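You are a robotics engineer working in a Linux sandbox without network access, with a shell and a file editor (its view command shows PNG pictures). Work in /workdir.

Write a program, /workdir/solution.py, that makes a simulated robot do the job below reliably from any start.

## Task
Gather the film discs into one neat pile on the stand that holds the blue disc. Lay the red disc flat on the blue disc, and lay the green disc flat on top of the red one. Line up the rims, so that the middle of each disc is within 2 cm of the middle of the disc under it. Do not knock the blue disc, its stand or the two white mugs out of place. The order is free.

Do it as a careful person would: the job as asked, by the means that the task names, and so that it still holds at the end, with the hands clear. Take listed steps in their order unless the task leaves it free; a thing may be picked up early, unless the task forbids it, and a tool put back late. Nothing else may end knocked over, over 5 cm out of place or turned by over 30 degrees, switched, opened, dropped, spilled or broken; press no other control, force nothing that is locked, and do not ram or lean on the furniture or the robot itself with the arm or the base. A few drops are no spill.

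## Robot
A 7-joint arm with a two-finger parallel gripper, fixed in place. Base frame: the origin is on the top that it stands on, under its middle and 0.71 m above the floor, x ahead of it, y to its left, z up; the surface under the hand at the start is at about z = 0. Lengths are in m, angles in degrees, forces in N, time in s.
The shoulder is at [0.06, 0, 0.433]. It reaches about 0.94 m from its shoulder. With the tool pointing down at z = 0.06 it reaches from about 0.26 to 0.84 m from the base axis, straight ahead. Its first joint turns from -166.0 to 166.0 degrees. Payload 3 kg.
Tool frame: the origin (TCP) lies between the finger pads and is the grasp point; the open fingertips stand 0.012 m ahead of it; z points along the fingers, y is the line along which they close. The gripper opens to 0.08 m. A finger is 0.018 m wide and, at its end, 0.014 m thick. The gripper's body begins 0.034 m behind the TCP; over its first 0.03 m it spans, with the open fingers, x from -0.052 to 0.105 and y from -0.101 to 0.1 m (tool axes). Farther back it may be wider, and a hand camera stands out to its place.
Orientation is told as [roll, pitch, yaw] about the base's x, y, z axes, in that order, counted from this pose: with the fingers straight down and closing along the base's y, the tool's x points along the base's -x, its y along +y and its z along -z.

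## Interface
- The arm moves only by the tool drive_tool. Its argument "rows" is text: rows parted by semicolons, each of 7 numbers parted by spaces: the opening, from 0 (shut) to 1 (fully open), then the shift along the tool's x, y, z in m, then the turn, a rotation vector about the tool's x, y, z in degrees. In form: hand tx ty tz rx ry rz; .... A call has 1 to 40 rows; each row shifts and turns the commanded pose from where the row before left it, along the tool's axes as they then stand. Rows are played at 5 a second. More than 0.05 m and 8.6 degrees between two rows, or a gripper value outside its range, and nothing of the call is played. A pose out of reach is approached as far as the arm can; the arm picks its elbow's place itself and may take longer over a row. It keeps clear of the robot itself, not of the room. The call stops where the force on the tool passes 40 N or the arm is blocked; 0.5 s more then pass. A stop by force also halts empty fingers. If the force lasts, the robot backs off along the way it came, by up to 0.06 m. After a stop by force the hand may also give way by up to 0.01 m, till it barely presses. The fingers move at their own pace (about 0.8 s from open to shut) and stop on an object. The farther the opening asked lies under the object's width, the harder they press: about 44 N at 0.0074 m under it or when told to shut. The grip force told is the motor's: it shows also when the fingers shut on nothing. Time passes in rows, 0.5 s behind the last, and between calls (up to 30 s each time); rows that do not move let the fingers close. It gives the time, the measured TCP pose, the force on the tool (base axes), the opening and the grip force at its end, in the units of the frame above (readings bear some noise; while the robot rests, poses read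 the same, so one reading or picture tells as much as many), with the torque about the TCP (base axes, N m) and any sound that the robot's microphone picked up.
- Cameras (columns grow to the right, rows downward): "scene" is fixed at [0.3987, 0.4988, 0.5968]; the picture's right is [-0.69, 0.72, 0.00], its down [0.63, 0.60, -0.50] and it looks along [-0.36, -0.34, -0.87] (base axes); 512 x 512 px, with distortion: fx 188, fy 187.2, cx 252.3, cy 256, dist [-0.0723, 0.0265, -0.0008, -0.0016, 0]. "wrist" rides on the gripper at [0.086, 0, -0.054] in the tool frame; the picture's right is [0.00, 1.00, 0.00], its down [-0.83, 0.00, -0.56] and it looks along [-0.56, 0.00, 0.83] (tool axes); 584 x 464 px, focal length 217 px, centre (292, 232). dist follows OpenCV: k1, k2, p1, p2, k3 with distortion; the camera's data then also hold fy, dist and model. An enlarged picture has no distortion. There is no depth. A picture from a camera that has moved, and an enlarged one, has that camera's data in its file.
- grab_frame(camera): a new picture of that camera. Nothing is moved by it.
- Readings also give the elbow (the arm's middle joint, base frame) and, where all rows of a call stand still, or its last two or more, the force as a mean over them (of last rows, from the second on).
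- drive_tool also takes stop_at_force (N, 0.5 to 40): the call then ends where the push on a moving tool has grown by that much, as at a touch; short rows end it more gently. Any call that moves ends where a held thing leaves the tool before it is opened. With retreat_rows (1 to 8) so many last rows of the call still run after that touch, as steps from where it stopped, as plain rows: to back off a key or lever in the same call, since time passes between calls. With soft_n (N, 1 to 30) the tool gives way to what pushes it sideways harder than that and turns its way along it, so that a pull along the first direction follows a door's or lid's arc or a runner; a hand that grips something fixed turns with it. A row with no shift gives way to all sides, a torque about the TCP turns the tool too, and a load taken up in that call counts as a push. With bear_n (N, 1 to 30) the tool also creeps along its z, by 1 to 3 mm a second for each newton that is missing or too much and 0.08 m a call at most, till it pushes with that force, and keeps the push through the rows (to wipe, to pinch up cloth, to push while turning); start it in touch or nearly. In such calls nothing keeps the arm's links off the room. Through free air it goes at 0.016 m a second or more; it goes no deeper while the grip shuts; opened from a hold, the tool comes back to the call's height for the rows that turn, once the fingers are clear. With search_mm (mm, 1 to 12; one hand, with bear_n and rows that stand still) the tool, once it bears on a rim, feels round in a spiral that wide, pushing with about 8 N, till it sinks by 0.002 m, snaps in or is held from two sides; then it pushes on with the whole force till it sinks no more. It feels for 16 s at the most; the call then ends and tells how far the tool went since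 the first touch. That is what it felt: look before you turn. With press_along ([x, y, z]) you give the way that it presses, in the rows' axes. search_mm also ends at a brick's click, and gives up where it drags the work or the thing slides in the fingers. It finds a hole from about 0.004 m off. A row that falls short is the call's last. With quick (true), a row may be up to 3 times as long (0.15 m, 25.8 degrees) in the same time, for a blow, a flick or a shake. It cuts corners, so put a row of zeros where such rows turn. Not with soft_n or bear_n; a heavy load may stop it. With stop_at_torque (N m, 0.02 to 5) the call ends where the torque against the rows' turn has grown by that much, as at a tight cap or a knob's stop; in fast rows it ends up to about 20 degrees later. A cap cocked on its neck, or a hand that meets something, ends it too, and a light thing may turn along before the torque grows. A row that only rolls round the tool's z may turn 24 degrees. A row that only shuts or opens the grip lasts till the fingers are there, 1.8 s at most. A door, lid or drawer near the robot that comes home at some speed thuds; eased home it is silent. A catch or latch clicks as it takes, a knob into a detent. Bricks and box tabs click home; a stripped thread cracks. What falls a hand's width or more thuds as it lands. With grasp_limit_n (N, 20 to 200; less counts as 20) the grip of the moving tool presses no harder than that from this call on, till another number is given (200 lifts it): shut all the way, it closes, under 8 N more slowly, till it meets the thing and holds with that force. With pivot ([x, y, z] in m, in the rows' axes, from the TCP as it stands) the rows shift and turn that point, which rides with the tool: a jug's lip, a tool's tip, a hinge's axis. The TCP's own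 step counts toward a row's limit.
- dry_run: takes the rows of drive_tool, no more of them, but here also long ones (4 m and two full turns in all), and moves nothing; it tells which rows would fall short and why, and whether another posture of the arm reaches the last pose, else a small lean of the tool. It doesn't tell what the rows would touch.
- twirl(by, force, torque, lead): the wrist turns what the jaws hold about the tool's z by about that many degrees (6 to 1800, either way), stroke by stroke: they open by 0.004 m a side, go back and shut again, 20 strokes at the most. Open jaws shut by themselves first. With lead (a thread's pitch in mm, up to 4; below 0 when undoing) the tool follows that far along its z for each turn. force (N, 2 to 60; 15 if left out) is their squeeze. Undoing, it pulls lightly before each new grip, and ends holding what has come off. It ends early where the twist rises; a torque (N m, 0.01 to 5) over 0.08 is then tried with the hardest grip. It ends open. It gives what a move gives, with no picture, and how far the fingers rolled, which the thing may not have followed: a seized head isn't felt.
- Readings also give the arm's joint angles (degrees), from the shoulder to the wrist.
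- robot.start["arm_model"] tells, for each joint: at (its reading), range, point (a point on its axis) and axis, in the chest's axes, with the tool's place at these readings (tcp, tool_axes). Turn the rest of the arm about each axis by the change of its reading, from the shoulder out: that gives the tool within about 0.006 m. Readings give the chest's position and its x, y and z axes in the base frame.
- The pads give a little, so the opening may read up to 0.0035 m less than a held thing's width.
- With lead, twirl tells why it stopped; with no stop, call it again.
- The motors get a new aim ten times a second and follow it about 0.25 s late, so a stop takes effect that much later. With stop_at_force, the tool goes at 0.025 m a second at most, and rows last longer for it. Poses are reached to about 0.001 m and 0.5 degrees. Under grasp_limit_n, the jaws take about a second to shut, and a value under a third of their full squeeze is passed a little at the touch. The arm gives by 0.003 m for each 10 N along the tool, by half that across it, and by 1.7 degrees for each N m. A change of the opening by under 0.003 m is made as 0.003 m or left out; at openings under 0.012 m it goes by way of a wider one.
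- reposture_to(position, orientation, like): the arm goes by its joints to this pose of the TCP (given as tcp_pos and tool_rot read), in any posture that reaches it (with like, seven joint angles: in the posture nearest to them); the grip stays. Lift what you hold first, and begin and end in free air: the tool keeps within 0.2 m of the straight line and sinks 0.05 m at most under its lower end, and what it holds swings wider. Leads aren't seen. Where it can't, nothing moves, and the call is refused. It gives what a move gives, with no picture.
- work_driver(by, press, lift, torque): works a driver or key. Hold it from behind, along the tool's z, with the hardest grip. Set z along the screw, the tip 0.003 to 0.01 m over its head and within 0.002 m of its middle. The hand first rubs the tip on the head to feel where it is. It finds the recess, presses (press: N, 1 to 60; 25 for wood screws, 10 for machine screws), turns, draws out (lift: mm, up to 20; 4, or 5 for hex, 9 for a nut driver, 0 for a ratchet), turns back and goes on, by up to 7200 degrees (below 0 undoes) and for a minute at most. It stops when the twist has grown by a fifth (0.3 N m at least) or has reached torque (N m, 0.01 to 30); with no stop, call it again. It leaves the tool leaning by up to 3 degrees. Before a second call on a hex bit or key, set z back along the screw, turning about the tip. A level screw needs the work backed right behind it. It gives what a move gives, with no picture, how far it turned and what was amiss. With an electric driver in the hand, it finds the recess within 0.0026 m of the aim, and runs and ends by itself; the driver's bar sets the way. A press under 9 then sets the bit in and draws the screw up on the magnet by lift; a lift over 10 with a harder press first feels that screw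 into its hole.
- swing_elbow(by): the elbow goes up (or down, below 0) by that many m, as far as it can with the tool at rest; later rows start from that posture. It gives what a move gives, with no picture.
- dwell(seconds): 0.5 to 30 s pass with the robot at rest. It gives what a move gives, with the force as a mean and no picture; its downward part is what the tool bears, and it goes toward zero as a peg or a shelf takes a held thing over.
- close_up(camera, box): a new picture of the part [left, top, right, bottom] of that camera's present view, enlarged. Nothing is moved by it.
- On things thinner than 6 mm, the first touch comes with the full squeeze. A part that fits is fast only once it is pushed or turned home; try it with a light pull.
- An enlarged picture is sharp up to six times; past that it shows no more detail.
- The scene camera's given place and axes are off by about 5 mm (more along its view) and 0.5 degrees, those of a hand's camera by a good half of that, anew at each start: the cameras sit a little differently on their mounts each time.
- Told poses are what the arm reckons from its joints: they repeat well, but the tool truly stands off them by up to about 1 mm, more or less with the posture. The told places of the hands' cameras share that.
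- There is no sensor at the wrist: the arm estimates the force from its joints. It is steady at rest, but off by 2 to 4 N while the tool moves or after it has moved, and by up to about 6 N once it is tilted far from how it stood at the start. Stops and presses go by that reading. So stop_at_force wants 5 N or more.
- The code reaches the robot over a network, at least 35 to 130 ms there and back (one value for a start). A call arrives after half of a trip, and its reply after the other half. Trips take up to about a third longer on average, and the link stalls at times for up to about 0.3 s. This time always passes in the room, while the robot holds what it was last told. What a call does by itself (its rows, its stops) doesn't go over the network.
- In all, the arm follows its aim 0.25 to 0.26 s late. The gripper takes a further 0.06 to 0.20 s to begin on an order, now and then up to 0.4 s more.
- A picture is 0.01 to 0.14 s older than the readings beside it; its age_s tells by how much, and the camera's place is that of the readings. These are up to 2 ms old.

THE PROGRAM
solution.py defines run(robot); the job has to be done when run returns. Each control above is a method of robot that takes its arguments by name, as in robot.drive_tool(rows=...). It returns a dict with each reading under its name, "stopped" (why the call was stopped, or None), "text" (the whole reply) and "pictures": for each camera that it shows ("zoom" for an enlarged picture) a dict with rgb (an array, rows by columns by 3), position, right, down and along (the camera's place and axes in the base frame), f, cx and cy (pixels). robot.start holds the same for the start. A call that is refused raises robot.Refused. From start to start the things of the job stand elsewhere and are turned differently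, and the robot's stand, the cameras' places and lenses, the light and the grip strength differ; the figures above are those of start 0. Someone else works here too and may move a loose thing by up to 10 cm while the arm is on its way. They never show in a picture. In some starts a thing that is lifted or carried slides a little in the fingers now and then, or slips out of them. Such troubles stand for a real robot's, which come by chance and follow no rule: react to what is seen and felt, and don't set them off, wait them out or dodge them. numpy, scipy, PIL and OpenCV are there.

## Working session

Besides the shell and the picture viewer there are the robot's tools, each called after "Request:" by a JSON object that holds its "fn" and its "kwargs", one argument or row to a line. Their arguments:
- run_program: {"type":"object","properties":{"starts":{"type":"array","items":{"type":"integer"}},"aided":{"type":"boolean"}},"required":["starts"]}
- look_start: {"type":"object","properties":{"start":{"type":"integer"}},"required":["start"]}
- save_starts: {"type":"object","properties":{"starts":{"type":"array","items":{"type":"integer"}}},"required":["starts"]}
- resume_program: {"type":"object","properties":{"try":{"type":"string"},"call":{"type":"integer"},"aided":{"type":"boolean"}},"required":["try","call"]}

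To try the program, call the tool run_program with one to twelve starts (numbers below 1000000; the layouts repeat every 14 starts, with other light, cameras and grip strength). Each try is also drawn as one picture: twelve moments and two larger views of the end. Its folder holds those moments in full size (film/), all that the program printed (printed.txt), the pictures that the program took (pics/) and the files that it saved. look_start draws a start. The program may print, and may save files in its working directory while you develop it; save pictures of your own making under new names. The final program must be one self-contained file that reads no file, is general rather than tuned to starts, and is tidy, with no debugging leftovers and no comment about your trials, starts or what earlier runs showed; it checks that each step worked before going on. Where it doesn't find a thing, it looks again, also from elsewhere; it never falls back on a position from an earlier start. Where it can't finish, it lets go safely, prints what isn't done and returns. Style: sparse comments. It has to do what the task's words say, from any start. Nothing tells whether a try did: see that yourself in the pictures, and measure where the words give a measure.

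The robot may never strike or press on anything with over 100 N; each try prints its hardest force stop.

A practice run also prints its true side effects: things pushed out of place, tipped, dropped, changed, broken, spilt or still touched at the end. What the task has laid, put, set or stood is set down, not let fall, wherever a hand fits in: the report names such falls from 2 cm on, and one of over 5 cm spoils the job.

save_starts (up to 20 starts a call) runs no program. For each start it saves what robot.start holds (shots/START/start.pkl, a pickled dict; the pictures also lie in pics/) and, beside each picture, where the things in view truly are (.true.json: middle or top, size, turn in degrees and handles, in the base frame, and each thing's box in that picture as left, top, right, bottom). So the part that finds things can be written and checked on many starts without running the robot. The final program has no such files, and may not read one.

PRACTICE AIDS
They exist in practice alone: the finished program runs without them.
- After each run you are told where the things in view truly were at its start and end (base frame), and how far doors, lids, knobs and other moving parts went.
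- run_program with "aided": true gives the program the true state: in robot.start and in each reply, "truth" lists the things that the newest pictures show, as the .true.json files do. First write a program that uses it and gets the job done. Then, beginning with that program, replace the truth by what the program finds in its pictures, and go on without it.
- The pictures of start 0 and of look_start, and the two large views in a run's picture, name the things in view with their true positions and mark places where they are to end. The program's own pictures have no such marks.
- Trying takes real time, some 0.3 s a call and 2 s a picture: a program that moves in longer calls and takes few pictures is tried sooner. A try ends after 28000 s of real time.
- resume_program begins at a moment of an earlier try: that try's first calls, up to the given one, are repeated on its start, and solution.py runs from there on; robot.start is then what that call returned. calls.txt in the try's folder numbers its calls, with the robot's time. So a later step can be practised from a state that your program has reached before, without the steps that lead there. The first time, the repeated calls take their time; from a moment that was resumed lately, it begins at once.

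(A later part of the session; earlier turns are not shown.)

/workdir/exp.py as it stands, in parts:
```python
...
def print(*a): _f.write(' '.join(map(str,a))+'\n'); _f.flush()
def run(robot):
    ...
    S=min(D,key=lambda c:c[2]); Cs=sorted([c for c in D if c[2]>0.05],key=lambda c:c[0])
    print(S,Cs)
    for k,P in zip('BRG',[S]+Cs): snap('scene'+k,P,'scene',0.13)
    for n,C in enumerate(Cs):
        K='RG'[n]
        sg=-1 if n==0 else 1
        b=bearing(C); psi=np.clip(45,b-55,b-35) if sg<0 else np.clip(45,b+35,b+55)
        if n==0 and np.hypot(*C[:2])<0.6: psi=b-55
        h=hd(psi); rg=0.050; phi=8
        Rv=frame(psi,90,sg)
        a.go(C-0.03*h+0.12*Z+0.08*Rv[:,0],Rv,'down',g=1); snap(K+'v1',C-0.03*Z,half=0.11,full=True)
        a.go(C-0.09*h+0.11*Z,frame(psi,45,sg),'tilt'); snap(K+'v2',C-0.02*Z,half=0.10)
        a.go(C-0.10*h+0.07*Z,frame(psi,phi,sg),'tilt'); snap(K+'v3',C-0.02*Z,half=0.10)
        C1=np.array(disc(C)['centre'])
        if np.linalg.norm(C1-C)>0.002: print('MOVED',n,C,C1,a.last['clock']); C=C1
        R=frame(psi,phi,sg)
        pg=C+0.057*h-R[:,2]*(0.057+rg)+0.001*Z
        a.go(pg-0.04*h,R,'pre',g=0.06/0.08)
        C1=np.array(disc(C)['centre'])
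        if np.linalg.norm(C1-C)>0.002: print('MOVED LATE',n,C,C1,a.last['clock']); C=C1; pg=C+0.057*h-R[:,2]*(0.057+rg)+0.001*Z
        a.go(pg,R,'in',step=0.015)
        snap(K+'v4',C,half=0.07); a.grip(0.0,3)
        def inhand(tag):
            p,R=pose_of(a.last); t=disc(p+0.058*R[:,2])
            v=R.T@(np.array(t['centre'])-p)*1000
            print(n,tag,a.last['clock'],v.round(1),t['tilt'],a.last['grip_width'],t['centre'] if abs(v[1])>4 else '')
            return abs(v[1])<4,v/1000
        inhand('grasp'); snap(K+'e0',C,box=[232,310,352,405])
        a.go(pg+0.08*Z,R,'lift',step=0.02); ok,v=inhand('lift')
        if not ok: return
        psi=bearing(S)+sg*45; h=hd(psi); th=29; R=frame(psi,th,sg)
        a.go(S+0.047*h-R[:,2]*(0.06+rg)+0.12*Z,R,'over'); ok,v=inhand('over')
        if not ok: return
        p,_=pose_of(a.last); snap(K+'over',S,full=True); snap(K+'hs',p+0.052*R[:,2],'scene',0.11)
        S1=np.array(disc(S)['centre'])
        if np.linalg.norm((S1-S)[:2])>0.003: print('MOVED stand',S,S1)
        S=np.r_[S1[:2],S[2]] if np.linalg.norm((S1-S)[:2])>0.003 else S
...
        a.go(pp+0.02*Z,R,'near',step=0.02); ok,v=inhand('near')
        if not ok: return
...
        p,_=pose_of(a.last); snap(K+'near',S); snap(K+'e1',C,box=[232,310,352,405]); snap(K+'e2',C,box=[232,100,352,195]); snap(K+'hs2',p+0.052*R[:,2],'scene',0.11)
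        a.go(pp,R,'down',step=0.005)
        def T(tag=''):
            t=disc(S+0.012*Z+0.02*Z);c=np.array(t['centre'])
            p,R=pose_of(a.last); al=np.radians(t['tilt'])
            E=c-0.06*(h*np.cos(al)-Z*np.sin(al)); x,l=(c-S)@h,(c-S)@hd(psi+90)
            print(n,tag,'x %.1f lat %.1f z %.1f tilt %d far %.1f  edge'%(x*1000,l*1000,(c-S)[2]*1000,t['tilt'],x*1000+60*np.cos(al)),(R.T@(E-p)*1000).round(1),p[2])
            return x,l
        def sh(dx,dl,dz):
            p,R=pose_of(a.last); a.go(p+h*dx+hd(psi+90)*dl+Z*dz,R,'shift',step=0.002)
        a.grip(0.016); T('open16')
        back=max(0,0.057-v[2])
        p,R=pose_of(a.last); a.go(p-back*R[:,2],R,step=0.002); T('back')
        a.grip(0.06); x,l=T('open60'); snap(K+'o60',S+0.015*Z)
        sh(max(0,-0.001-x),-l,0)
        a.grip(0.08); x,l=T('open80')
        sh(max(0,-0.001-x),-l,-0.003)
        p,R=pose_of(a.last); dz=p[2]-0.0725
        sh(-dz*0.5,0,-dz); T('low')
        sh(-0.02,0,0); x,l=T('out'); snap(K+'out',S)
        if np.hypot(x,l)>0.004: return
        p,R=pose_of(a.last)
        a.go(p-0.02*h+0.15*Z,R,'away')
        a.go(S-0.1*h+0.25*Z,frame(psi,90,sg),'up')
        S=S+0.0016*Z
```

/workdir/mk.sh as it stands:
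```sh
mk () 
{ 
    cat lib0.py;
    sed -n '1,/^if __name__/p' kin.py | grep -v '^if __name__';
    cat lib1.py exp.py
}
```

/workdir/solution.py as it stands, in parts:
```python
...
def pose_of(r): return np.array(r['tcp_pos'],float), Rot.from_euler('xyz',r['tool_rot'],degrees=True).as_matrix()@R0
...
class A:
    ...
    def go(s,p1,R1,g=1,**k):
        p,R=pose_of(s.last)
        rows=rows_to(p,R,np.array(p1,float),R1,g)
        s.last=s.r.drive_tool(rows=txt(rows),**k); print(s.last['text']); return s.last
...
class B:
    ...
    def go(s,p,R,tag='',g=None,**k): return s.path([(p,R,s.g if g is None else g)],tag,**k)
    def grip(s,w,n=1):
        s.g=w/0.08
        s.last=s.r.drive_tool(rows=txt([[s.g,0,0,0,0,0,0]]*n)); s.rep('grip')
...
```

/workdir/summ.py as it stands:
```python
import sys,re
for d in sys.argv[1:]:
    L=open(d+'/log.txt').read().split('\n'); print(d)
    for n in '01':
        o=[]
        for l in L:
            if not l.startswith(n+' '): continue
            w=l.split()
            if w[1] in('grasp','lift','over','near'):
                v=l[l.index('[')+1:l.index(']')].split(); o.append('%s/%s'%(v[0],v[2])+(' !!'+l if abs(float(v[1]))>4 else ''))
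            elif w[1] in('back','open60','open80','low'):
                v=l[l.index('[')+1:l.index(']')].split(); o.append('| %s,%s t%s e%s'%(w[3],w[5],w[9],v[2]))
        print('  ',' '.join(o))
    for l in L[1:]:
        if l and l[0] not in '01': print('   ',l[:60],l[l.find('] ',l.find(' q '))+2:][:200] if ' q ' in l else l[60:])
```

Request:
{"fn": "run_program", "kwargs": {
  "starts": [1,3,4,8,10,11,16,19,20,21],
  "aided": true
}}

```text
start 1: the program ran to its end; ended at 75 s after 143 calls; force stops 0; side effects: none; picture: runs/010_start1/film.png
truly, at the start (base frame, m): film disc middle [0.038, 0.74, 0.096], turned -45.0 degrees; film disc middle [0.438, 0.552, 0.023], turned -45.0 degrees; film disc middle [0.516, 0.262, 0.096], turned -45.0 degrees; first disc stand middle [0.438, 0.552, 0.017], turned -45.0 degrees; mug middle [0.529, 0.274, 0.048], turned 45.0 degrees; mug middle [0.051, 0.752, 0.048], turned 45.0 degrees
truly, at the end (base frame, m): film disc middle [0.438, 0.552, 0.024], turned -80.0 degrees; film disc middle [0.439, 0.552, 0.023], turned -45.0 degrees; film disc middle [0.439, 0.551, 0.026], turned -7.0 degrees; first disc stand middle [0.438, 0.552, 0.017], turned -45.0 degrees; mug middle [0.529, 0.275, 0.048], turned 45.0 degrees

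start 3: the program ran to its end; ended at 85 s after 143 calls; force stops 0; side effects: none; picture: runs/010_start3/film.png
truly, at the start (base frame, m): film disc middle [0.206, 0.643, 0.096], turned -45.0 degrees; film disc middle [0.438, 0.622, 0.023], turned -45.0 degrees; film disc middle [0.516, 0.332, 0.096], turned -45.0 degrees; mug middle [0.529, 0.345, 0.048], turned 45.0 degrees; first disc stand middle [0.438, 0.622, 0.017], turned -45.0 degrees; mug middle [0.218, 0.655, 0.048], turned 45.0 degrees
truly, at the end (base frame, m): film disc middle [0.438, 0.621, 0.024], turned -86.0 degrees; film disc middle [0.439, 0.622, 0.023], turned -45.0 degrees; film disc middle [0.437, 0.622, 0.026], turned -14.0 degrees; first disc stand middle [0.438, 0.622, 0.017], turned -45.0 degrees; mug middle [0.529, 0.345, 0.048], turned 45.0 degrees; mug middle [0.218, 0.655, 0.048], turned 45.0 degrees

start 4: the program ran to its end; ended at 84 s after 143 calls; force stops 0; side effects: none; picture: runs/010_start4/film.png
truly, at the start (base frame, m): film disc middle [0.175, 0.6, 0.096], turned -45.0 degrees; film disc middle [0.544, 0.587, 0.023], turned -45.0 degrees; film disc middle [0.622, 0.297, 0.096], turned -45.0 degrees; mug middle [0.635, 0.31, 0.048], turned 45.0 degrees
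truly, at the end (base frame, m): film disc middle [0.543, 0.587, 0.024], turned -85.0 degrees; film disc middle [0.544, 0.587, 0.023], turned -45.0 degrees; film disc middle [0.544, 0.586, 0.026], turned -12.0 degrees; first disc stand middle [0.544, 0.587, 0.017], turned -45.0 degrees; mug middle [0.635, 0.31, 0.048], turned 45.0 degrees

start 8: the program ran to its end; ended at 72 s after 143 calls; force stops 0; side effects: none; picture: runs/010_start8/film.png
truly, at the start (base frame, m): film disc middle [0.246, 0.603, 0.096], turned -45.0 degrees; film disc middle [0.474, 0.587, 0.023], turned -45.0 degrees; film disc middle [0.551, 0.297, 0.096], turned -45.0 degrees; mug middle [0.564, 0.31, 0.048], turned 45.0 degrees
truly, at the end (base frame, m): film disc middle [0.473, 0.589, 0.024], turned -75.0 degrees; film disc middle [0.474, 0.587, 0.023], turned -45.0 degrees; film disc middle [0.474, 0.586, 0.026], turned -11.0 degrees; first disc stand middle [0.474, 0.587, 0.017], turned -45.0 degrees; mug middle [0.564, 0.31, 0.048], turned 45.0 degrees; mug middle [0.26, 0.616, 0.048], turned 45.0 degrees

start 10: the program ran to its end; ended at 75 s after 143 calls; force stops 0; side effects: none; picture: runs/010_start10/film.png
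truly, at the start (base frame, m): film disc middle [0.036, 0.812, 0.096], turned -45.0 degrees; film disc middle [0.474, 0.587, 0.023], turned -45.0 degrees; film disc middle [0.551, 0.297, 0.096], turned -45.0 degrees; mug middle [0.564, 0.31, 0.048], turned 45.0 degrees; first disc stand middle [0.474, 0.587, 0.017], turned -45.0 degrees
truly, at the end (base frame, m): film disc middle [0.474, 0.587, 0.024], turned -80.0 degrees; film disc middle [0.474, 0.587, 0.023], turned -45.0 degrees; film disc middle [0.473, 0.586, 0.026], turned -12.0 degrees; first disc stand middle [0.474, 0.587, 0.017], turned -45.0 degrees; mug middle [0.564, 0.31, 0.048], turned 45.0 degrees

start 11: the program ran to its end; ended at 74 s after 143 calls; force stops 0; side effects: none; picture: runs/010_start11/film.png
truly, at the start (base frame, m): film disc middle [0.155, 0.65, 0.096], turned -45.0 degrees; film disc middle [0.474, 0.587, 0.023], turned -45.0 degrees; film disc middle [0.552, 0.297, 0.096], turned -45.0 degrees; first disc stand middle [0.474, 0.587, 0.017], turned -45.0 degrees; mug middle [0.168, 0.662, 0.048], turned 45.0 degrees; mug middle [0.564, 0.31, 0.048], turned 45.0 degrees
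truly, at the end (base frame, m): film disc middle [0.473, 0.587, 0.024], turned -81.0 degrees; film disc middle [0.474, 0.587, 0.023], turned -45.0 degrees; film disc middle [0.474, 0.586, 0.026], turned -11.0 degrees; first disc stand middle [0.474, 0.587, 0.017], turned -45.0 degrees; mug middle [0.564, 0.31, 0.048], turned 45.0 degrees; mug middle [0.168, 0.662, 0.048], turned 45.0 degrees

start 16: the program ran to its end; ended at 82 s after 143 calls; force stops 0; side effects: none; picture: runs/010_start16/film.png
truly, at the start (base frame, m): film disc middle [0.06, 0.626, 0.096], turned -45.0 degrees; film disc middle [0.438, 0.622, 0.023], turned -45.0 degrees; film disc middle [0.516, 0.333, 0.096], turned -45.0 degrees; mug middle [0.073, 0.638, 0.048], turned 45.0 degrees
truly, at the end (base frame, m): film disc middle [0.437, 0.621, 0.024], turned -76.0 degrees; film disc middle [0.438, 0.623, 0.023], turned -45.0 degrees; film disc middle [0.438, 0.623, 0.026], turned -13.0 degrees; first disc stand middle [0.438, 0.622, 0.017], turned -45.0 degrees; mug middle [0.529, 0.345, 0.048], turned 45.0 degrees

start 19: the program ran to its end; ended at 77 s after 143 calls; force stops 0; side effects: none; picture: runs/010_start19/film.png
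truly, at the start (base frame, m): film disc middle [0.061, 0.485, 0.096], turned -45.0 degrees; film disc middle [0.474, 0.516, 0.023], turned -45.0 degrees; film disc middle [0.551, 0.226, 0.096], turned -45.0 degrees; mug middle [0.564, 0.239, 0.048], turned 45.0 degrees
truly, at the end (base frame, m): film disc middle [0.474, 0.518, 0.024], turned -76.0 degrees; film disc middle [0.474, 0.516, 0.023], turned -45.0 degrees; film disc middle [0.475, 0.515, 0.026], turned -8.0 degrees; first disc stand middle [0.474, 0.516, 0.017], turned -45.0 degrees; mug middle [0.564, 0.239, 0.048], turned 45.0 degrees

start 20: the program ran to its end; ended at 80 s after 143 calls; force stops 0; side effects: none; picture: runs/010_start20/film.png
truly, at the start (base frame, m): film disc middle [0.269, 0.579, 0.096], turned -45.0 degrees; film disc middle [0.509, 0.552, 0.023], turned -45.0 degrees; film disc middle [0.587, 0.262, 0.096], turned -45.0 degrees; mug middle [0.282, 0.592, 0.048], turned 45.0 degrees
truly, at the end (base frame, m): film disc middle [0.509, 0.552, 0.024], turned -76.0 degrees; film disc middle [0.509, 0.552, 0.023], turned -45.0 degrees; film disc middle [0.509, 0.552, 0.026], turned -9.0 degrees; first disc stand middle [0.509, 0.552, 0.017], turned -45.0 degrees; mug middle [0.6, 0.274, 0.048], turned 45.0 degrees; mug middle [0.282, 0.592, 0.048], turned 45.0 degrees

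start 21: the program ran to its end; ended at 73 s after 143 calls; force stops 0; side effects: none; picture: runs/010_start21/film.png
truly, at the start (base frame, m): film disc middle [0.224, 0.79, 0.096], turned -45.0 degrees; film disc middle [0.473, 0.658, 0.023], turned -45.0 degrees; film disc middle [0.551, 0.368, 0.096], turned -45.0 degrees
truly, at the end (base frame, m): film disc middle [0.472, 0.659, 0.024], turned -76.0 degrees; film disc middle [0.474, 0.658, 0.023], turned -45.0 degrees; film disc middle [0.473, 0.658, 0.026], turned -14.0 degrees; first disc stand middle [0.473, 0.658, 0.017], turned -45.0 degrees; mug middle [0.564, 0.381, 0.048], turned 45.0 degrees; mug middle [0.237, 0.803, 0.048], turned 45.0 degrees
```

```bash
cd /workdir; python summ.py runs/010_start* | cut -c1-250 | grep -v '^   [ -]*[0-9].*|' ; python summ.py runs/010_start* | cut -c1-48 | grep '/' | paste - - - ; cat > mrec.py <<'E'
import sys,pickle,numpy as np,cv2
tags=sys.argv[1].split(','); sc=float(sys.argv[2]); rows=[]
for d in sys.argv[3:]:
    rec={r['tag']:r for r in pickle.load(open(d+'/rec.pkl','rb'))}
    rows.append(np.hstack([cv2.resize(rec[t]['pic']['rgb'],(int(584*sc),int(464*sc)),interpolation=cv2.INTER_AREA) for t in tags]))
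cv2.imwrite('m.png',np.vstack(rows)[...,::-1])
E
python mrec.py Re0,Re1,Re2,Ge0,Ge1,Ge2 0.5 runs/010_start{1,4,10,11}
```

```text
runs/010_start1
runs/010_start10
runs/010_start11
runs/010_start16
runs/010_start19
    tilt 8.5 [-0.0208  0.4282  0.1702] err [0.2333 0.3886 4.2    None ["out of reach, approached as far as the arm can: row 6 (row 6: the arm would meet the robot's body; short by 0.004 m and 4.0 degrees)"]
runs/010_start20
runs/010_start21
runs/010_start3
runs/010_start4
runs/010_start8
runs/010_start1	   0.9/52.1 0.8/51.8 0.3/54.8 0.8/55.1 | 2.1,0.6	   0./51.7 -0.9/51.4 -0.6/51.8 -0.9/51.9 | 2.1,0
runs/010_start10	   0.5/51.3 0.2/51.4 0.7/52. 0.3/58.6 | 4.1,0.3 	   -0.8/52.8 -0.7/52.2 -1./52. -1.3/52.8 | 4.1,0
runs/010_start11	   0./52.6 -0.3/52.1 0.8/52.2 0./52.4 | 3.0,-0.5	   0.4/51.8 0./51.6 -0.3/51. -0.4/52.6 | 3.1,0.5
runs/010_start16	   -0.4/52.7 -0.6/52.3 -0.2/51.6 -0.7/52. | 3.9,	   -0.4/51.8 -0.4/51.4 0.3/52.2 -1.1/51.3 | 2.2,
runs/010_start19	   -0.2/51.1 -0.4/51.2 -0./51.2 0.5/51.5 | 4.1,0	   -0.5/52.2 -0.2/52.4 -0.9/51.9 -0.8/52.1 | 4.0
runs/010_start20	   0.8/51.4 -0./51.7 1./52.1 0.2/52.2 | 2.0,-0.2	   0./51.6 -0.2/51.4 -0.5/52. -0.2/52.2 | 3.1,0.
runs/010_start21	   0.5/51.3 0.3/51.2 0.2/52. 1./51.3 | 3.1,0.3 t	   -0.5/52.8 -0.8/52.7 0.7/52.9 0.1/52.3 | 4.1,0
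runs/010_start3	   15.6/52. 15.2/52.3 13.9/55.7 14.6/55.3 | 2.2,	   0.1/52. -1./51.8 1./52.4 0.2/51.5 | 4.1,0.0 t
runs/010_start4	   0.8/51.6 0.9/52.6 1.4/51.8 1./52.8 | 2.0,-0.2	   0.6/52. 0.6/51.4 0.2/51.8 0.4/51.6 | 3.1,0.7 
runs/010_start8	   -0.1/51.2 -0.6/51.1 -0.1/52. 0.7/51.8 | 3.1,0	   0.6/51.8 0.8/51.7 1.2/52.2 0.2/52.5 | 3.1,0.5
```

View /workdir/m.png

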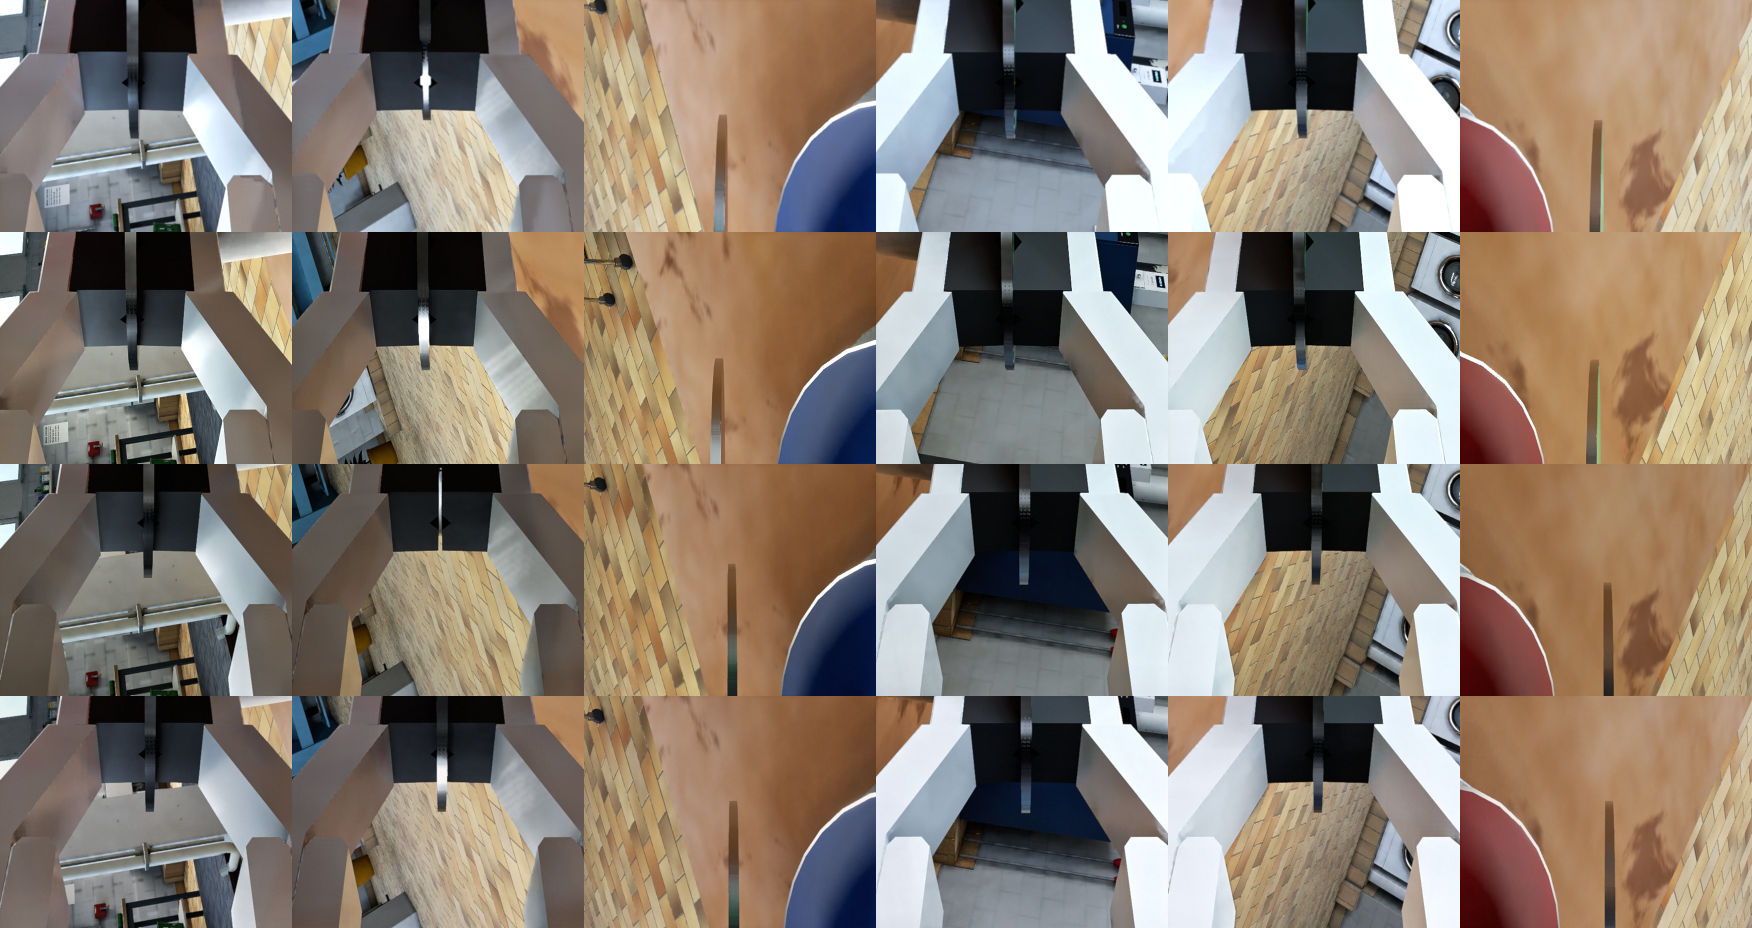

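```bash
cd /workdir; head -12 runs/010_start3/log.txt; python - <<'E'
import pickle,numpy as np
for r in pickle.load(open('runs/010_start3/rec.pkl','rb'))[:10]:
    print(r['tag'],r['pose'][0],[(t['name'][:4],t['centre'],t['yaw'],t['tilt']) for t in r['truth'] if t['centre'][0]<0.3])
E
python mrec.py Rv1,Rv2,Rv3,Rv4,Rhs,Rhs2,Ghs,Ghs2 0.42 runs/010_start{3,4,10,11,16}
```

```text
[0.438 0.622 0.023] [array([0.206, 0.643, 0.096]), array([0.516, 0.332, 0.096])]
0 grasp 14.8 [15.6 -0.2 52. ] 8 0.0013 
0 lift 16.8 [15.2  0.  52.3] 8 0.0013 
0 over 18.9 [13.9 -0.4 55.7] 29 0.001 
0 near 21.5 [14.6  0.6 55.3] 29 0.001 
0 open16 x 2.2 lat 0.5 z 27.0 tilt 27 far 55.6  edge [14.8  7.8 -4.3] 0.0819
0 back x 2.2 lat 0.5 z 27.0 tilt 27 far 55.6  edge [15.1  8.1 -2.3] 0.0831
0 open60 x -2.9 lat 0.7 z 17.0 tilt 16 far 54.8  edge [14.6 30.5 -0.6] 0.0829
0 open80 x -2.2 lat -0.5 z 12.0 tilt 11 far 56.7  edge [14.5 40.5  1.8] 0.0827
0 low x -1.2 lat -0.7 z 7.0 tilt 5 far 58.6  edge [14.9 40.4  5.1] 0.073
0 out x -0.2 lat -1.0 z 1.0 tilt 0 far 59.8  edge [14.9 39.8 29.5] 0.073
1 grasp 56.2 [ 0.1  0.3 52. ] 8 0.0017 
sceneB [0.3447 0.3412 0.302 ] [('film', [0.206, 0.643, 0.096], -45.0, 0), ('mug', [0.218, 0.655, 0.048], 45.0, 0)]
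sceneR [0.3447 0.3412 0.302 ] [('film', [0.206, 0.643, 0.096], -45.0, 0), ('mug', [0.218, 0.655, 0.048], 45.0, 0)]
sceneG [0.3447 0.3412 0.302 ] [('film', [0.206, 0.643, 0.096], -45.0, 0), ('mug', [0.218, 0.655, 0.048], 45.0, 0)]
Rv1_full [0.2377 0.5642 0.2161] [('film', [0.206, 0.643, 0.096], -45.0, 0), ('mug', [0.218, 0.655, 0.048], 45.0, 0)]
Rv1 [0.2377 0.5642 0.2161] [('film', [0.206, 0.643, 0.096], -45.0, 0), ('mug', [0.218, 0.655, 0.048], 45.0, 0)]
Rv2 [0.1391 0.5821 0.2067] [('film', [0.206, 0.643, 0.096], -45.0, 0), ('mug', [0.218, 0.655, 0.048], 45.0, 0)]
Rv3 [0.1316 0.5758 0.1664] [('film', [0.206, 0.643, 0.096], -45.0, 0), ('mug', [0.218, 0.655, 0.048], 45.0, 0)]
Rv4 [0.1703 0.6095 0.112 ] [('film', [0.206, 0.643, 0.096], -45.0, 0), ('mug', [0.218, 0.655, 0.048], 45.0, 0)]
Re0 [0.1704 0.61   0.1121] [('film', [0.219, 0.633, 0.105], -61.0, 8), ('mug', [0.219, 0.656, 0.048], 45.0, 1)]
Rover_full [0.3904 0.6099 0.195 ] [('mug', [0.218, 0.655, 0.048], 45.0, 0)]
```

View /workdir/m.png

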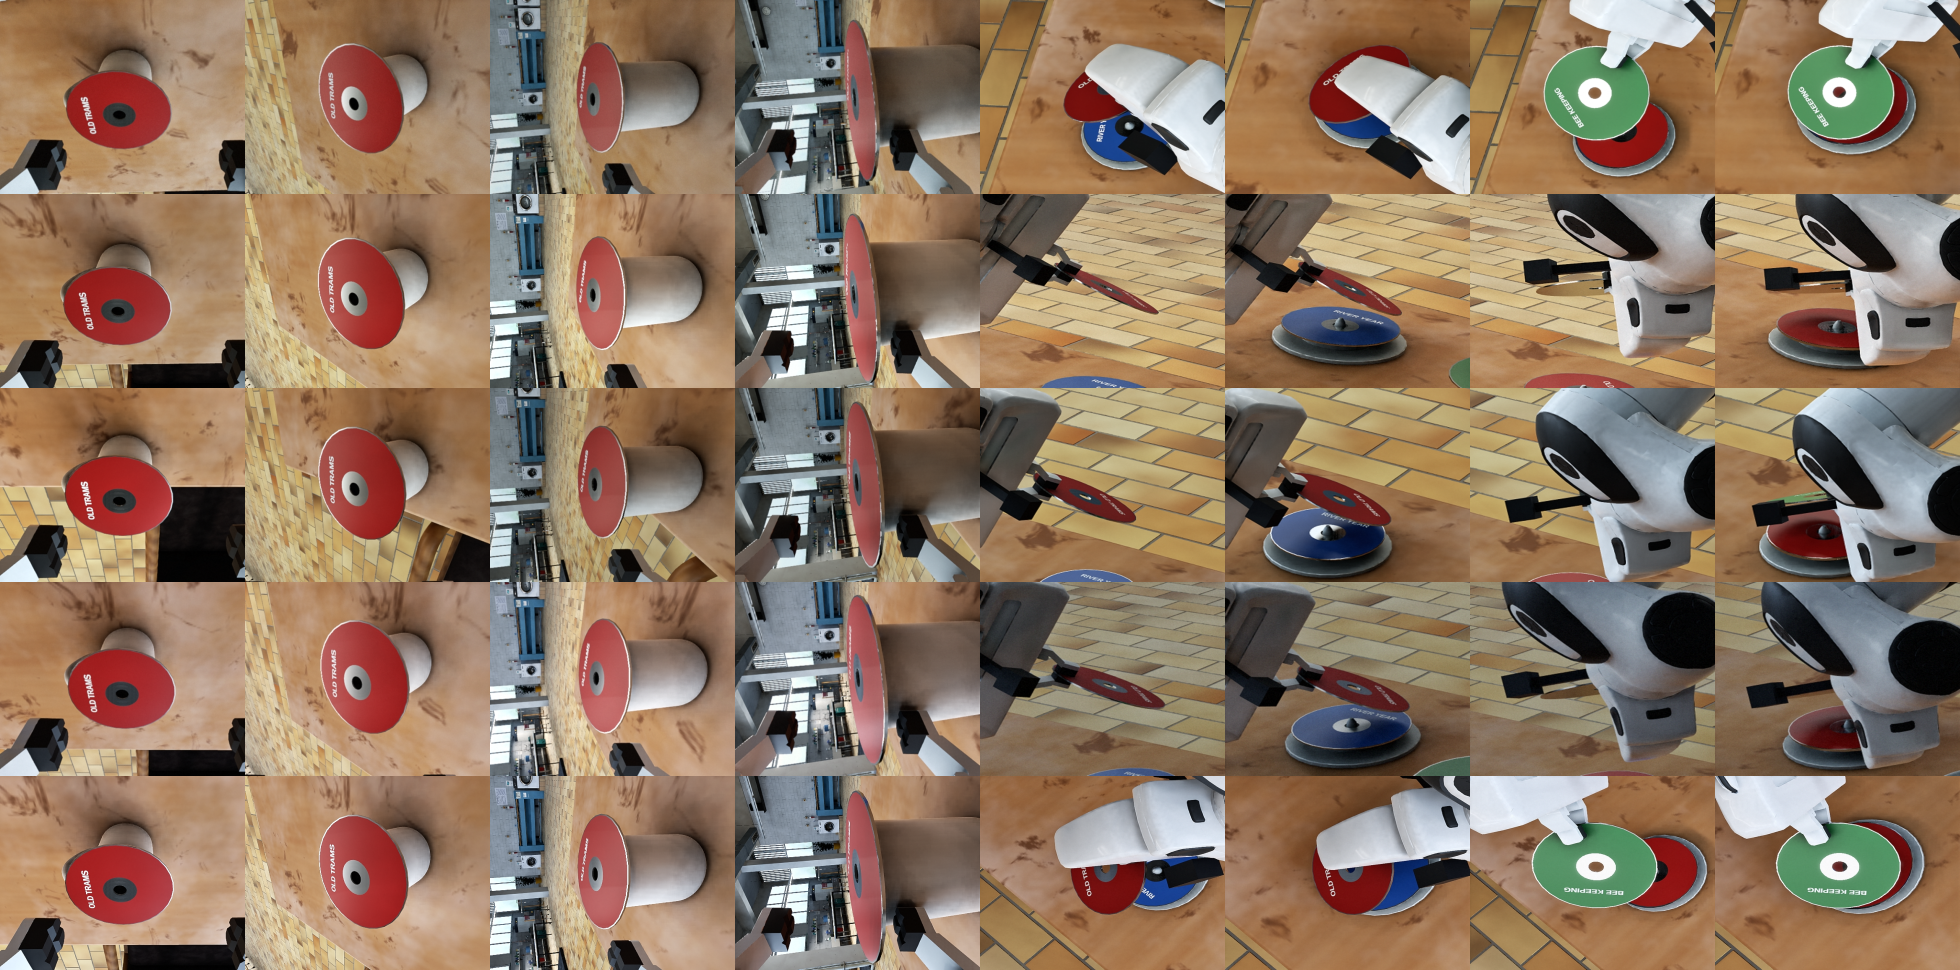

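```bash
cd /workdir; python - <<'E'
s=open('exp_aided.py').read()
s=s.replace("rg=0.050","rg=0.044").replace("+0.001*Z","+0.0035*Z")
s=s.replace("        a.grip(0.0,3)\n","        a.grip(0.014); a.grip(0.0,3)\n")
i=s.index("        pp=S+0.003*Z+0.057*h-R[:,2]*0.06-R@(v*[1,0,1])\n        a.go(pp,R,'down'")
j=s.index("        def T(")
s=s[:i]+"""        rim=S+0.001*Z+0.06*h+0.002*Z
        extra=(0.006,0.012,0.009)[(n+int(robot.start['tcp_pos'][2]*1e4))%3]
        def target(v,extra): return rim+R[:,2]*(extra-0.003/np.cos(np.radians(th))-0.06)-R@(v*[1,0,1])
        a.go(target(v,extra),R,'down',step=0.005)
"""+s[j:]
i=s.index("        a.grip(0.016)"); j=s.index("        a.grip(0.06)")
s=s[:i]+"""        a.grip(0.032); T('trial%.0f'%(extra*1000)); robot.dwell(seconds=3); T('wait')
        a.grip(0.014); a.grip(0,3); ok,v=inhand('regrip')
        if not ok: return
        a.go(target(v,0),R,'fix',step=0.003)
        a.grip(0.032); T('trial0')
        back=max(0,0.055-v[2])
        p,R=pose_of(a.last); a.go(p-back*R[:,2],R,step=0.002); T('back')
"""+s[j:]
s=s.replace("        S=S+0.0016*Z\n","        S=S+0.0016*Z\n        a.grip(0,3); print('empty',a.last['grip_width'],a.last['grasp_force'])\n")
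open('exp.py','w').write(s)
E
. mk.sh; mk > solution.py
```

```text
(no output)
```

Request:
{"fn": "run_program", "kwargs": {
  "starts": [22,23,24,25,26,27],
  "aided": true
}}

```text
start 22: the program ran to its end; ended at 29 s after 34 calls; force stops 0; side effects: disc doesn't lie flat; picture: runs/011_start22/film.png
truly, at the start (base frame, m): film disc middle [0.246, 0.603, 0.096], turned -45.0 degrees; film disc middle [0.474, 0.587, 0.023], turned -45.0 degrees; film disc middle [0.551, 0.297, 0.096], turned -45.0 degrees; mug middle [0.564, 0.31, 0.048], turned 45.0 degrees; first disc stand middle [0.474, 0.587, 0.017], turned -45.0 degrees; mug middle [0.258, 0.615, 0.048], turned 45.0 degrees
truly, at the end (base frame, m): film disc middle [0.514, 0.593, 0.027], turned -72.0 degrees; film disc middle [0.474, 0.587, 0.023], turned -45.0 degrees; film disc middle [0.551, 0.297, 0.096], turned -45.0 degrees; first disc stand middle [0.474, 0.587, 0.017], turned -45.0 degrees; mug middle [0.262, 0.618, 0.048], turned 46.0 degrees; mug middle [0.564, 0.31, 0.048], turned 45.0 degrees

start 23: the program ran to its end; ended at 96 s after 116 calls; force stops 0; side effects: none; picture: runs/011_start23/film.png
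truly, at the start (base frame, m): film disc middle [0.059, 0.79, 0.096], turned -45.0 degrees; film disc middle [0.474, 0.587, 0.023], turned -45.0 degrees; film disc middle [0.552, 0.297, 0.096], turned -45.0 degrees; mug middle [0.564, 0.31, 0.048], turned 45.0 degrees; first disc stand middle [0.474, 0.587, 0.017], turned -45.0 degrees
truly, at the end (base frame, m): film disc middle [0.474, 0.587, 0.023], turned -45.0 degrees; film disc middle [0.474, 0.587, 0.026], turned -12.0 degrees; first disc stand middle [0.474, 0.587, 0.017], turned -45.0 degrees; mug middle [0.566, 0.313, 0.048], turned 45.0 degrees

start 24: the program ran to its end; ended at 104 s after 116 calls; force stops 0; side effects: none; picture: runs/011_start24/film.png
truly, at the start (base frame, m): film disc middle [0.036, 0.812, 0.096], turned -45.0 degrees; film disc middle [0.474, 0.587, 0.023], turned -45.0 degrees; film disc middle [0.551, 0.297, 0.096], turned -45.0 degrees; first disc stand middle [0.474, 0.587, 0.017], turned -45.0 degrees; mug middle [0.564, 0.31, 0.048], turned 45.0 degrees
truly, at the end (base frame, m): film disc middle [0.472, 0.587, 0.024], turned -81.0 degrees; film disc middle [0.474, 0.586, 0.026], turned -11.0 degrees; first disc stand middle [0.474, 0.587, 0.017], turned -45.0 degrees; mug middle [0.566, 0.313, 0.048], turned 46.0 degrees

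start 25: the program ran to its end; ended at 93 s after 116 calls; force stops 0; side effects: none; picture: runs/011_start25/film.png
truly, at the start (base frame, m): film disc middle [0.155, 0.65, 0.096], turned -45.0 degrees; film disc middle [0.474, 0.587, 0.023], turned -45.0 degrees; film disc middle [0.552, 0.297, 0.096], turned -45.0 degrees; mug middle [0.168, 0.662, 0.048], turned 45.0 degrees; mug middle [0.564, 0.31, 0.048], turned 45.0 degrees; first disc stand middle [0.474, 0.587, 0.017], turned -45.0 degrees
truly, at the end (base frame, m): film disc middle [0.473, 0.586, 0.026], turned -11.0 degrees; first disc stand middle [0.474, 0.587, 0.017], turned -45.0 degrees; mug middle [0.566, 0.313, 0.048], turned 45.0 degrees; mug middle [0.171, 0.666, 0.048], turned 45.0 degrees

start 26: the program ran to its end; ended at 42 s after 55 calls; force stops 0; side effects: disc is still touched; disc doesn't lie flat; picture: runs/011_start26/film.png
truly, at the start (base frame, m): film disc middle [0.123, 0.726, 0.096], turned -45.0 degrees; film disc middle [0.509, 0.552, 0.023], turned -45.0 degrees; film disc middle [0.587, 0.262, 0.096], turned -45.0 degrees; mug middle [0.599, 0.275, 0.048], turned 45.0 degrees; first disc stand middle [0.509, 0.552, 0.017], turned -45.0 degrees
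truly, at the end (base frame, m): film disc middle [0.531, 0.553, 0.026], turned -85.0 degrees; film disc middle [0.479, 0.552, 0.023], turned -48.0 degrees; film disc middle [0.587, 0.262, 0.096], turned -45.0 degrees; first disc stand middle [0.48, 0.552, 0.017], turned -45.0 degrees; mug middle [0.599, 0.275, 0.048], turned 45.0 degrees; mug middle [0.139, 0.742, 0.048], turned 44.0 degrees

start 27: the program ran to its end; ended at 98 s after 116 calls; force stops 0; side effects: none; picture: runs/011_start27/film.png
truly, at the start (base frame, m): film disc middle [0.092, 0.587, 0.096], turned -45.0 degrees; film disc middle [0.438, 0.552, 0.023], turned -45.0 degrees; film disc middle [0.516, 0.262, 0.096], turned -45.0 degrees; mug middle [0.529, 0.274, 0.048], turned 45.0 degrees; first disc stand middle [0.438, 0.552, 0.017], turned -45.0 degrees
truly, at the end (base frame, m): film disc middle [0.438, 0.55, 0.026], turned -9.0 degrees; first disc stand middle [0.438, 0.552, 0.017], turned -45.0 degrees; mug middle [0.53, 0.278, 0.048], turned 45.0 degrees; mug middle [0.107, 0.601, 0.048], turned 45.0 degrees
```

```bash
cd /workdir; for d in runs/011*; do echo $d; grep -v -e lift -e over -e open60 -e wait -e ' low ' -e ' out ' $d/log.txt | tail -n +2| sed -e 's/  */ /g' -e 's/ 0.0[789][0-9]*$//' -e 's/ z [0-9.]* / /' | cut -c1-70 | paste - - - ; done; grep -h wait runs/011*/log.txt | cut -c1-50 | paste - - -
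```

```text
runs/011_start22
0 grasp 12.9 [ 0.4 0.2 51.8] 8 0.0014 	0 near 18.8 [ 0.9 0.1 50.8] 29 0.0014 	0 trial12 x 15.1 lat -0.6 tilt 23 far 70.4 edge [ 0.6 14.1 -4.2]
0 regrip 28.6 [ 0.6 8.8 84.8] 11 0.0 [0.514, 0.593, 0.027]		
runs/011_start23
0 grasp 12.9 [-0.2 -0.4 51.2] 8 0.0015 	0 near 19.2 [-0.1 0.9 51.8] 29 0.0015 	0 trial12 x 14.1 lat -0.4 tilt 22 far 69.8 edge [-0.1 15.1 -3.8]
0 regrip 28.5 [-0. -0.1 58.4] 30 0.0008 	0 trial0 x 1.2 lat 0.8 tilt 24 far 56.0 edge [-0.7 15.6 0.3]	0 back x 1.2 lat 0.8 tilt 24 far 56.0 edge [-0.7 15.6 0.3]
0 open80 x -3.0 lat 0.5 tilt 12 far 55.7 edge [-0.4 39.3 4.4]	empty 0.0 27.5	1 grasp 60.4 [-0.2 -0.2 51.1] 8 0.0015 
1 near 67.2 [ 0.3 -0.3 51.8] 29 0.0015 	1 trial9 x 10.2 lat 0.3 tilt 22 far 65.8 edge [ 0.3 -15.4 -6.3]	1 regrip 77.2 [ 0.4 0.3 55.6] 29 0.0011 
1 trial0 x 0.8 lat -1.2 tilt 23 far 56.0 edge [ -0.5 -16. -2.6]	1 back x 0.8 lat -1.2 tilt 23 far 56.0 edge [ -0.4 -16. -2.6]	1 open80 x -2.1 lat -0.6 tilt 12 far 56.5 edge [ -0.8 -38.8 2.9]
empty 0.0 26.6		
runs/011_start24
0 grasp 14.1 [-0.3 -0.7 50.9] 8 0.0016 	0 near 21.7 [-0. -0. 51.2] 29 0.0016 	0 trial12 x 13.2 lat -0.2 tilt 23 far 68.4 edge [-0.3 15.1 -6.3]
0 regrip 32.2 [-0.5 0.4 55.7] 29 0.0009 	0 trial0 x 1.0 lat -0.2 tilt 24 far 55.8 edge [-0.3 14.8 -2.2]	0 back x 1.0 lat -0.2 tilt 24 far 55.8 edge [-0.3 14.9 -2.1]
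0 open80 x -2.0 lat 0.3 tilt 11 far 56.9 edge [-0.9 40.7 2.9]	empty 0.0 27.7	1 grasp 66.3 [-0.9 0.1 51.7] 8 0.0016 
1 near 73.2 [-0.5 -0. 51.5] 29 0.0016 	1 trial9 x 11.2 lat 0.1 tilt 22 far 66.8 edge [ -1.3 -14.6 -4.9]	1 regrip 83.2 [-1.5 1. 56.9] 29 0.0012 
1 trial0 x 2.1 lat 0.6 tilt 24 far 57.0 edge [ -0.9 -14.9 -1.8]	1 back x 2.1 lat 0.6 tilt 24 far 57.0 edge [ -0.9 -14.9 -1.8]	1 open80 x -1.0 lat 0.2 tilt 12 far 57.7 edge [ -0.4 -39. 3.8]
empty 0.0 27.7		
runs/011_start25
0 grasp 13.0 [-0.7 0.3 51.4] 8 0.0016 	0 near 18.6 [ 0. 0.3 51.3] 29 0.0016 	0 trial6 x 11.7 lat -3.0 tilt 22 far 67.3 edge [ 2.6 15.8 -1.3]
0 regrip 27.7 [ 3.6 0.3 60.5] 29 0.0008 	0 trial0 x 4.3 lat 1.3 tilt 23 far 59.5 edge [ 3.1 16. 5.9]	0 back x 4.3 lat 1.3 tilt 23 far 59.5 edge [ 3. 16. 5.9]
0 open80 x 1.0 lat -0.2 tilt 0 far 61.0 edge [ 2.6 59.4 21.2]	empty 0.0 20.8	1 grasp 59.3 [-0.1 -0. 51.2] 9 0.0016 
1 near 65.0 [-0.3 -0.3 51.1] 29 0.0016 	1 trial12 x 12.2 lat -0.1 tilt 22 far 67.8 edge [ -0.1 -14.8 -7.2]	1 regrip 74.2 [-0.3 -0.1 55.2] 29 0.0013 
1 trial0 x 1.2 lat 0.8 tilt 24 far 56.0 edge [ -0.1 -14.7 -2.7]	1 back x 1.2 lat 0.8 tilt 24 far 56.0 edge [ -0.2 -14.7 -2.7]	1 open80 x -3.0 lat 0.5 tilt 12 far 55.7 edge [ -0.5 -39.4 1.8]
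empty 0.0 18.6		
runs/011_start26
0 grasp 12.8 [-0.1 -0.3 50.9] 8 0.0015 	0 near 19.2 [ 0.6 0.2 51.1] 29 0.0015 	0 trial12 x 13.0 lat -0.3 tilt 22 far 68.7 edge [ 0.2 16. -5.4]
0 regrip 28.3 [-0.2 0.7 54.4] 29 0.0009 	0 trial0 x -9.7 lat 3.0 tilt 0 far 50.3 edge [-2.4 65.2 5.8]	0 back x -9.7 lat 3.0 tilt 0 far 50.3 edge [-2.5 65.2 5.8]
0 open80 x -9.7 lat 3.0 tilt 0 far 50.3 edge [-5.6 69.7 -0.6]		
runs/011_start27
0 grasp 12.8 [-1.2 -0.6 50.1] 8 0.0015 	0 near 19.5 [ 0.1 -0.4 50.1] 29 0.0015 	0 trial9 x 11.2 lat -0.1 tilt 23 far 66.4 edge [-0.5 14.4 -6.8]
0 regrip 29.2 [-0.6 0.4 54.4] 29 0.0015 	0 trial0 x 1.0 lat -0.2 tilt 24 far 55.8 edge [-0.4 15. -4.5]	0 back x 1.0 lat -0.2 tilt 24 far 55.8 edge [-0.7 14.3 -3.6]
0 open80 x -3.1 lat -0.4 tilt 12 far 55.6 edge [-0.5 39.2 1. ]	empty 0.0 24.8	1 grasp 61.5 [-0.7 -0. 50.4] 8 0.0015 
1 near 68.1 [ 0.5 -0.7 50.5] 29 0.0015 	1 trial6 x 6.9 lat -1.3 tilt 23 far 62.1 edge [ -0.1 -14.7 -7.6]	1 regrip 78.2 [-0.5 0. 53. ] 29 0.0015 
1 trial0 x 0.2 lat 1.0 tilt 24 far 55.0 edge [ 0.2 -14.8 -5.7]	1 back x 0.2 lat 1.0 tilt 24 far 55.0 edge [ 0. -14.9 -4. ]	1 open80 x -2.0 lat 0.4 tilt 12 far 56.7 edge [ -0.5 -39.2 1.4]
empty 0.0 26.7		
0 wait x 15.1 lat -0.6 z 19.0 tilt 23 far 70.4  ed	0 wait x 14.1 lat -0.4 z 19.0 tilt 22 far 69.8  ed	1 wait x 10.2 lat 0.3 z 21.4 tilt 22 far 65.8  edg
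0 wait x 14.1 lat -0.4 z 19.0 tilt 23 far 69.4  ed	1 wait x 11.2 lat 0.1 z 21.4 tilt 22 far 66.8  edg	0 wait x 11.7 lat -3.0 z 20.0 tilt 22 far 67.3  ed
1 wait x 13.2 lat -0.2 z 20.4 tilt 22 far 68.8  ed	0 wait x 13.0 lat -0.3 z 19.0 tilt 22 far 68.7  ed	0 wait x 11.2 lat -0.1 z 21.0 tilt 23 far 66.4  ed
1 wait x 6.9 lat -1.3 z 22.4 tilt 23 far 62.1  edg		
```

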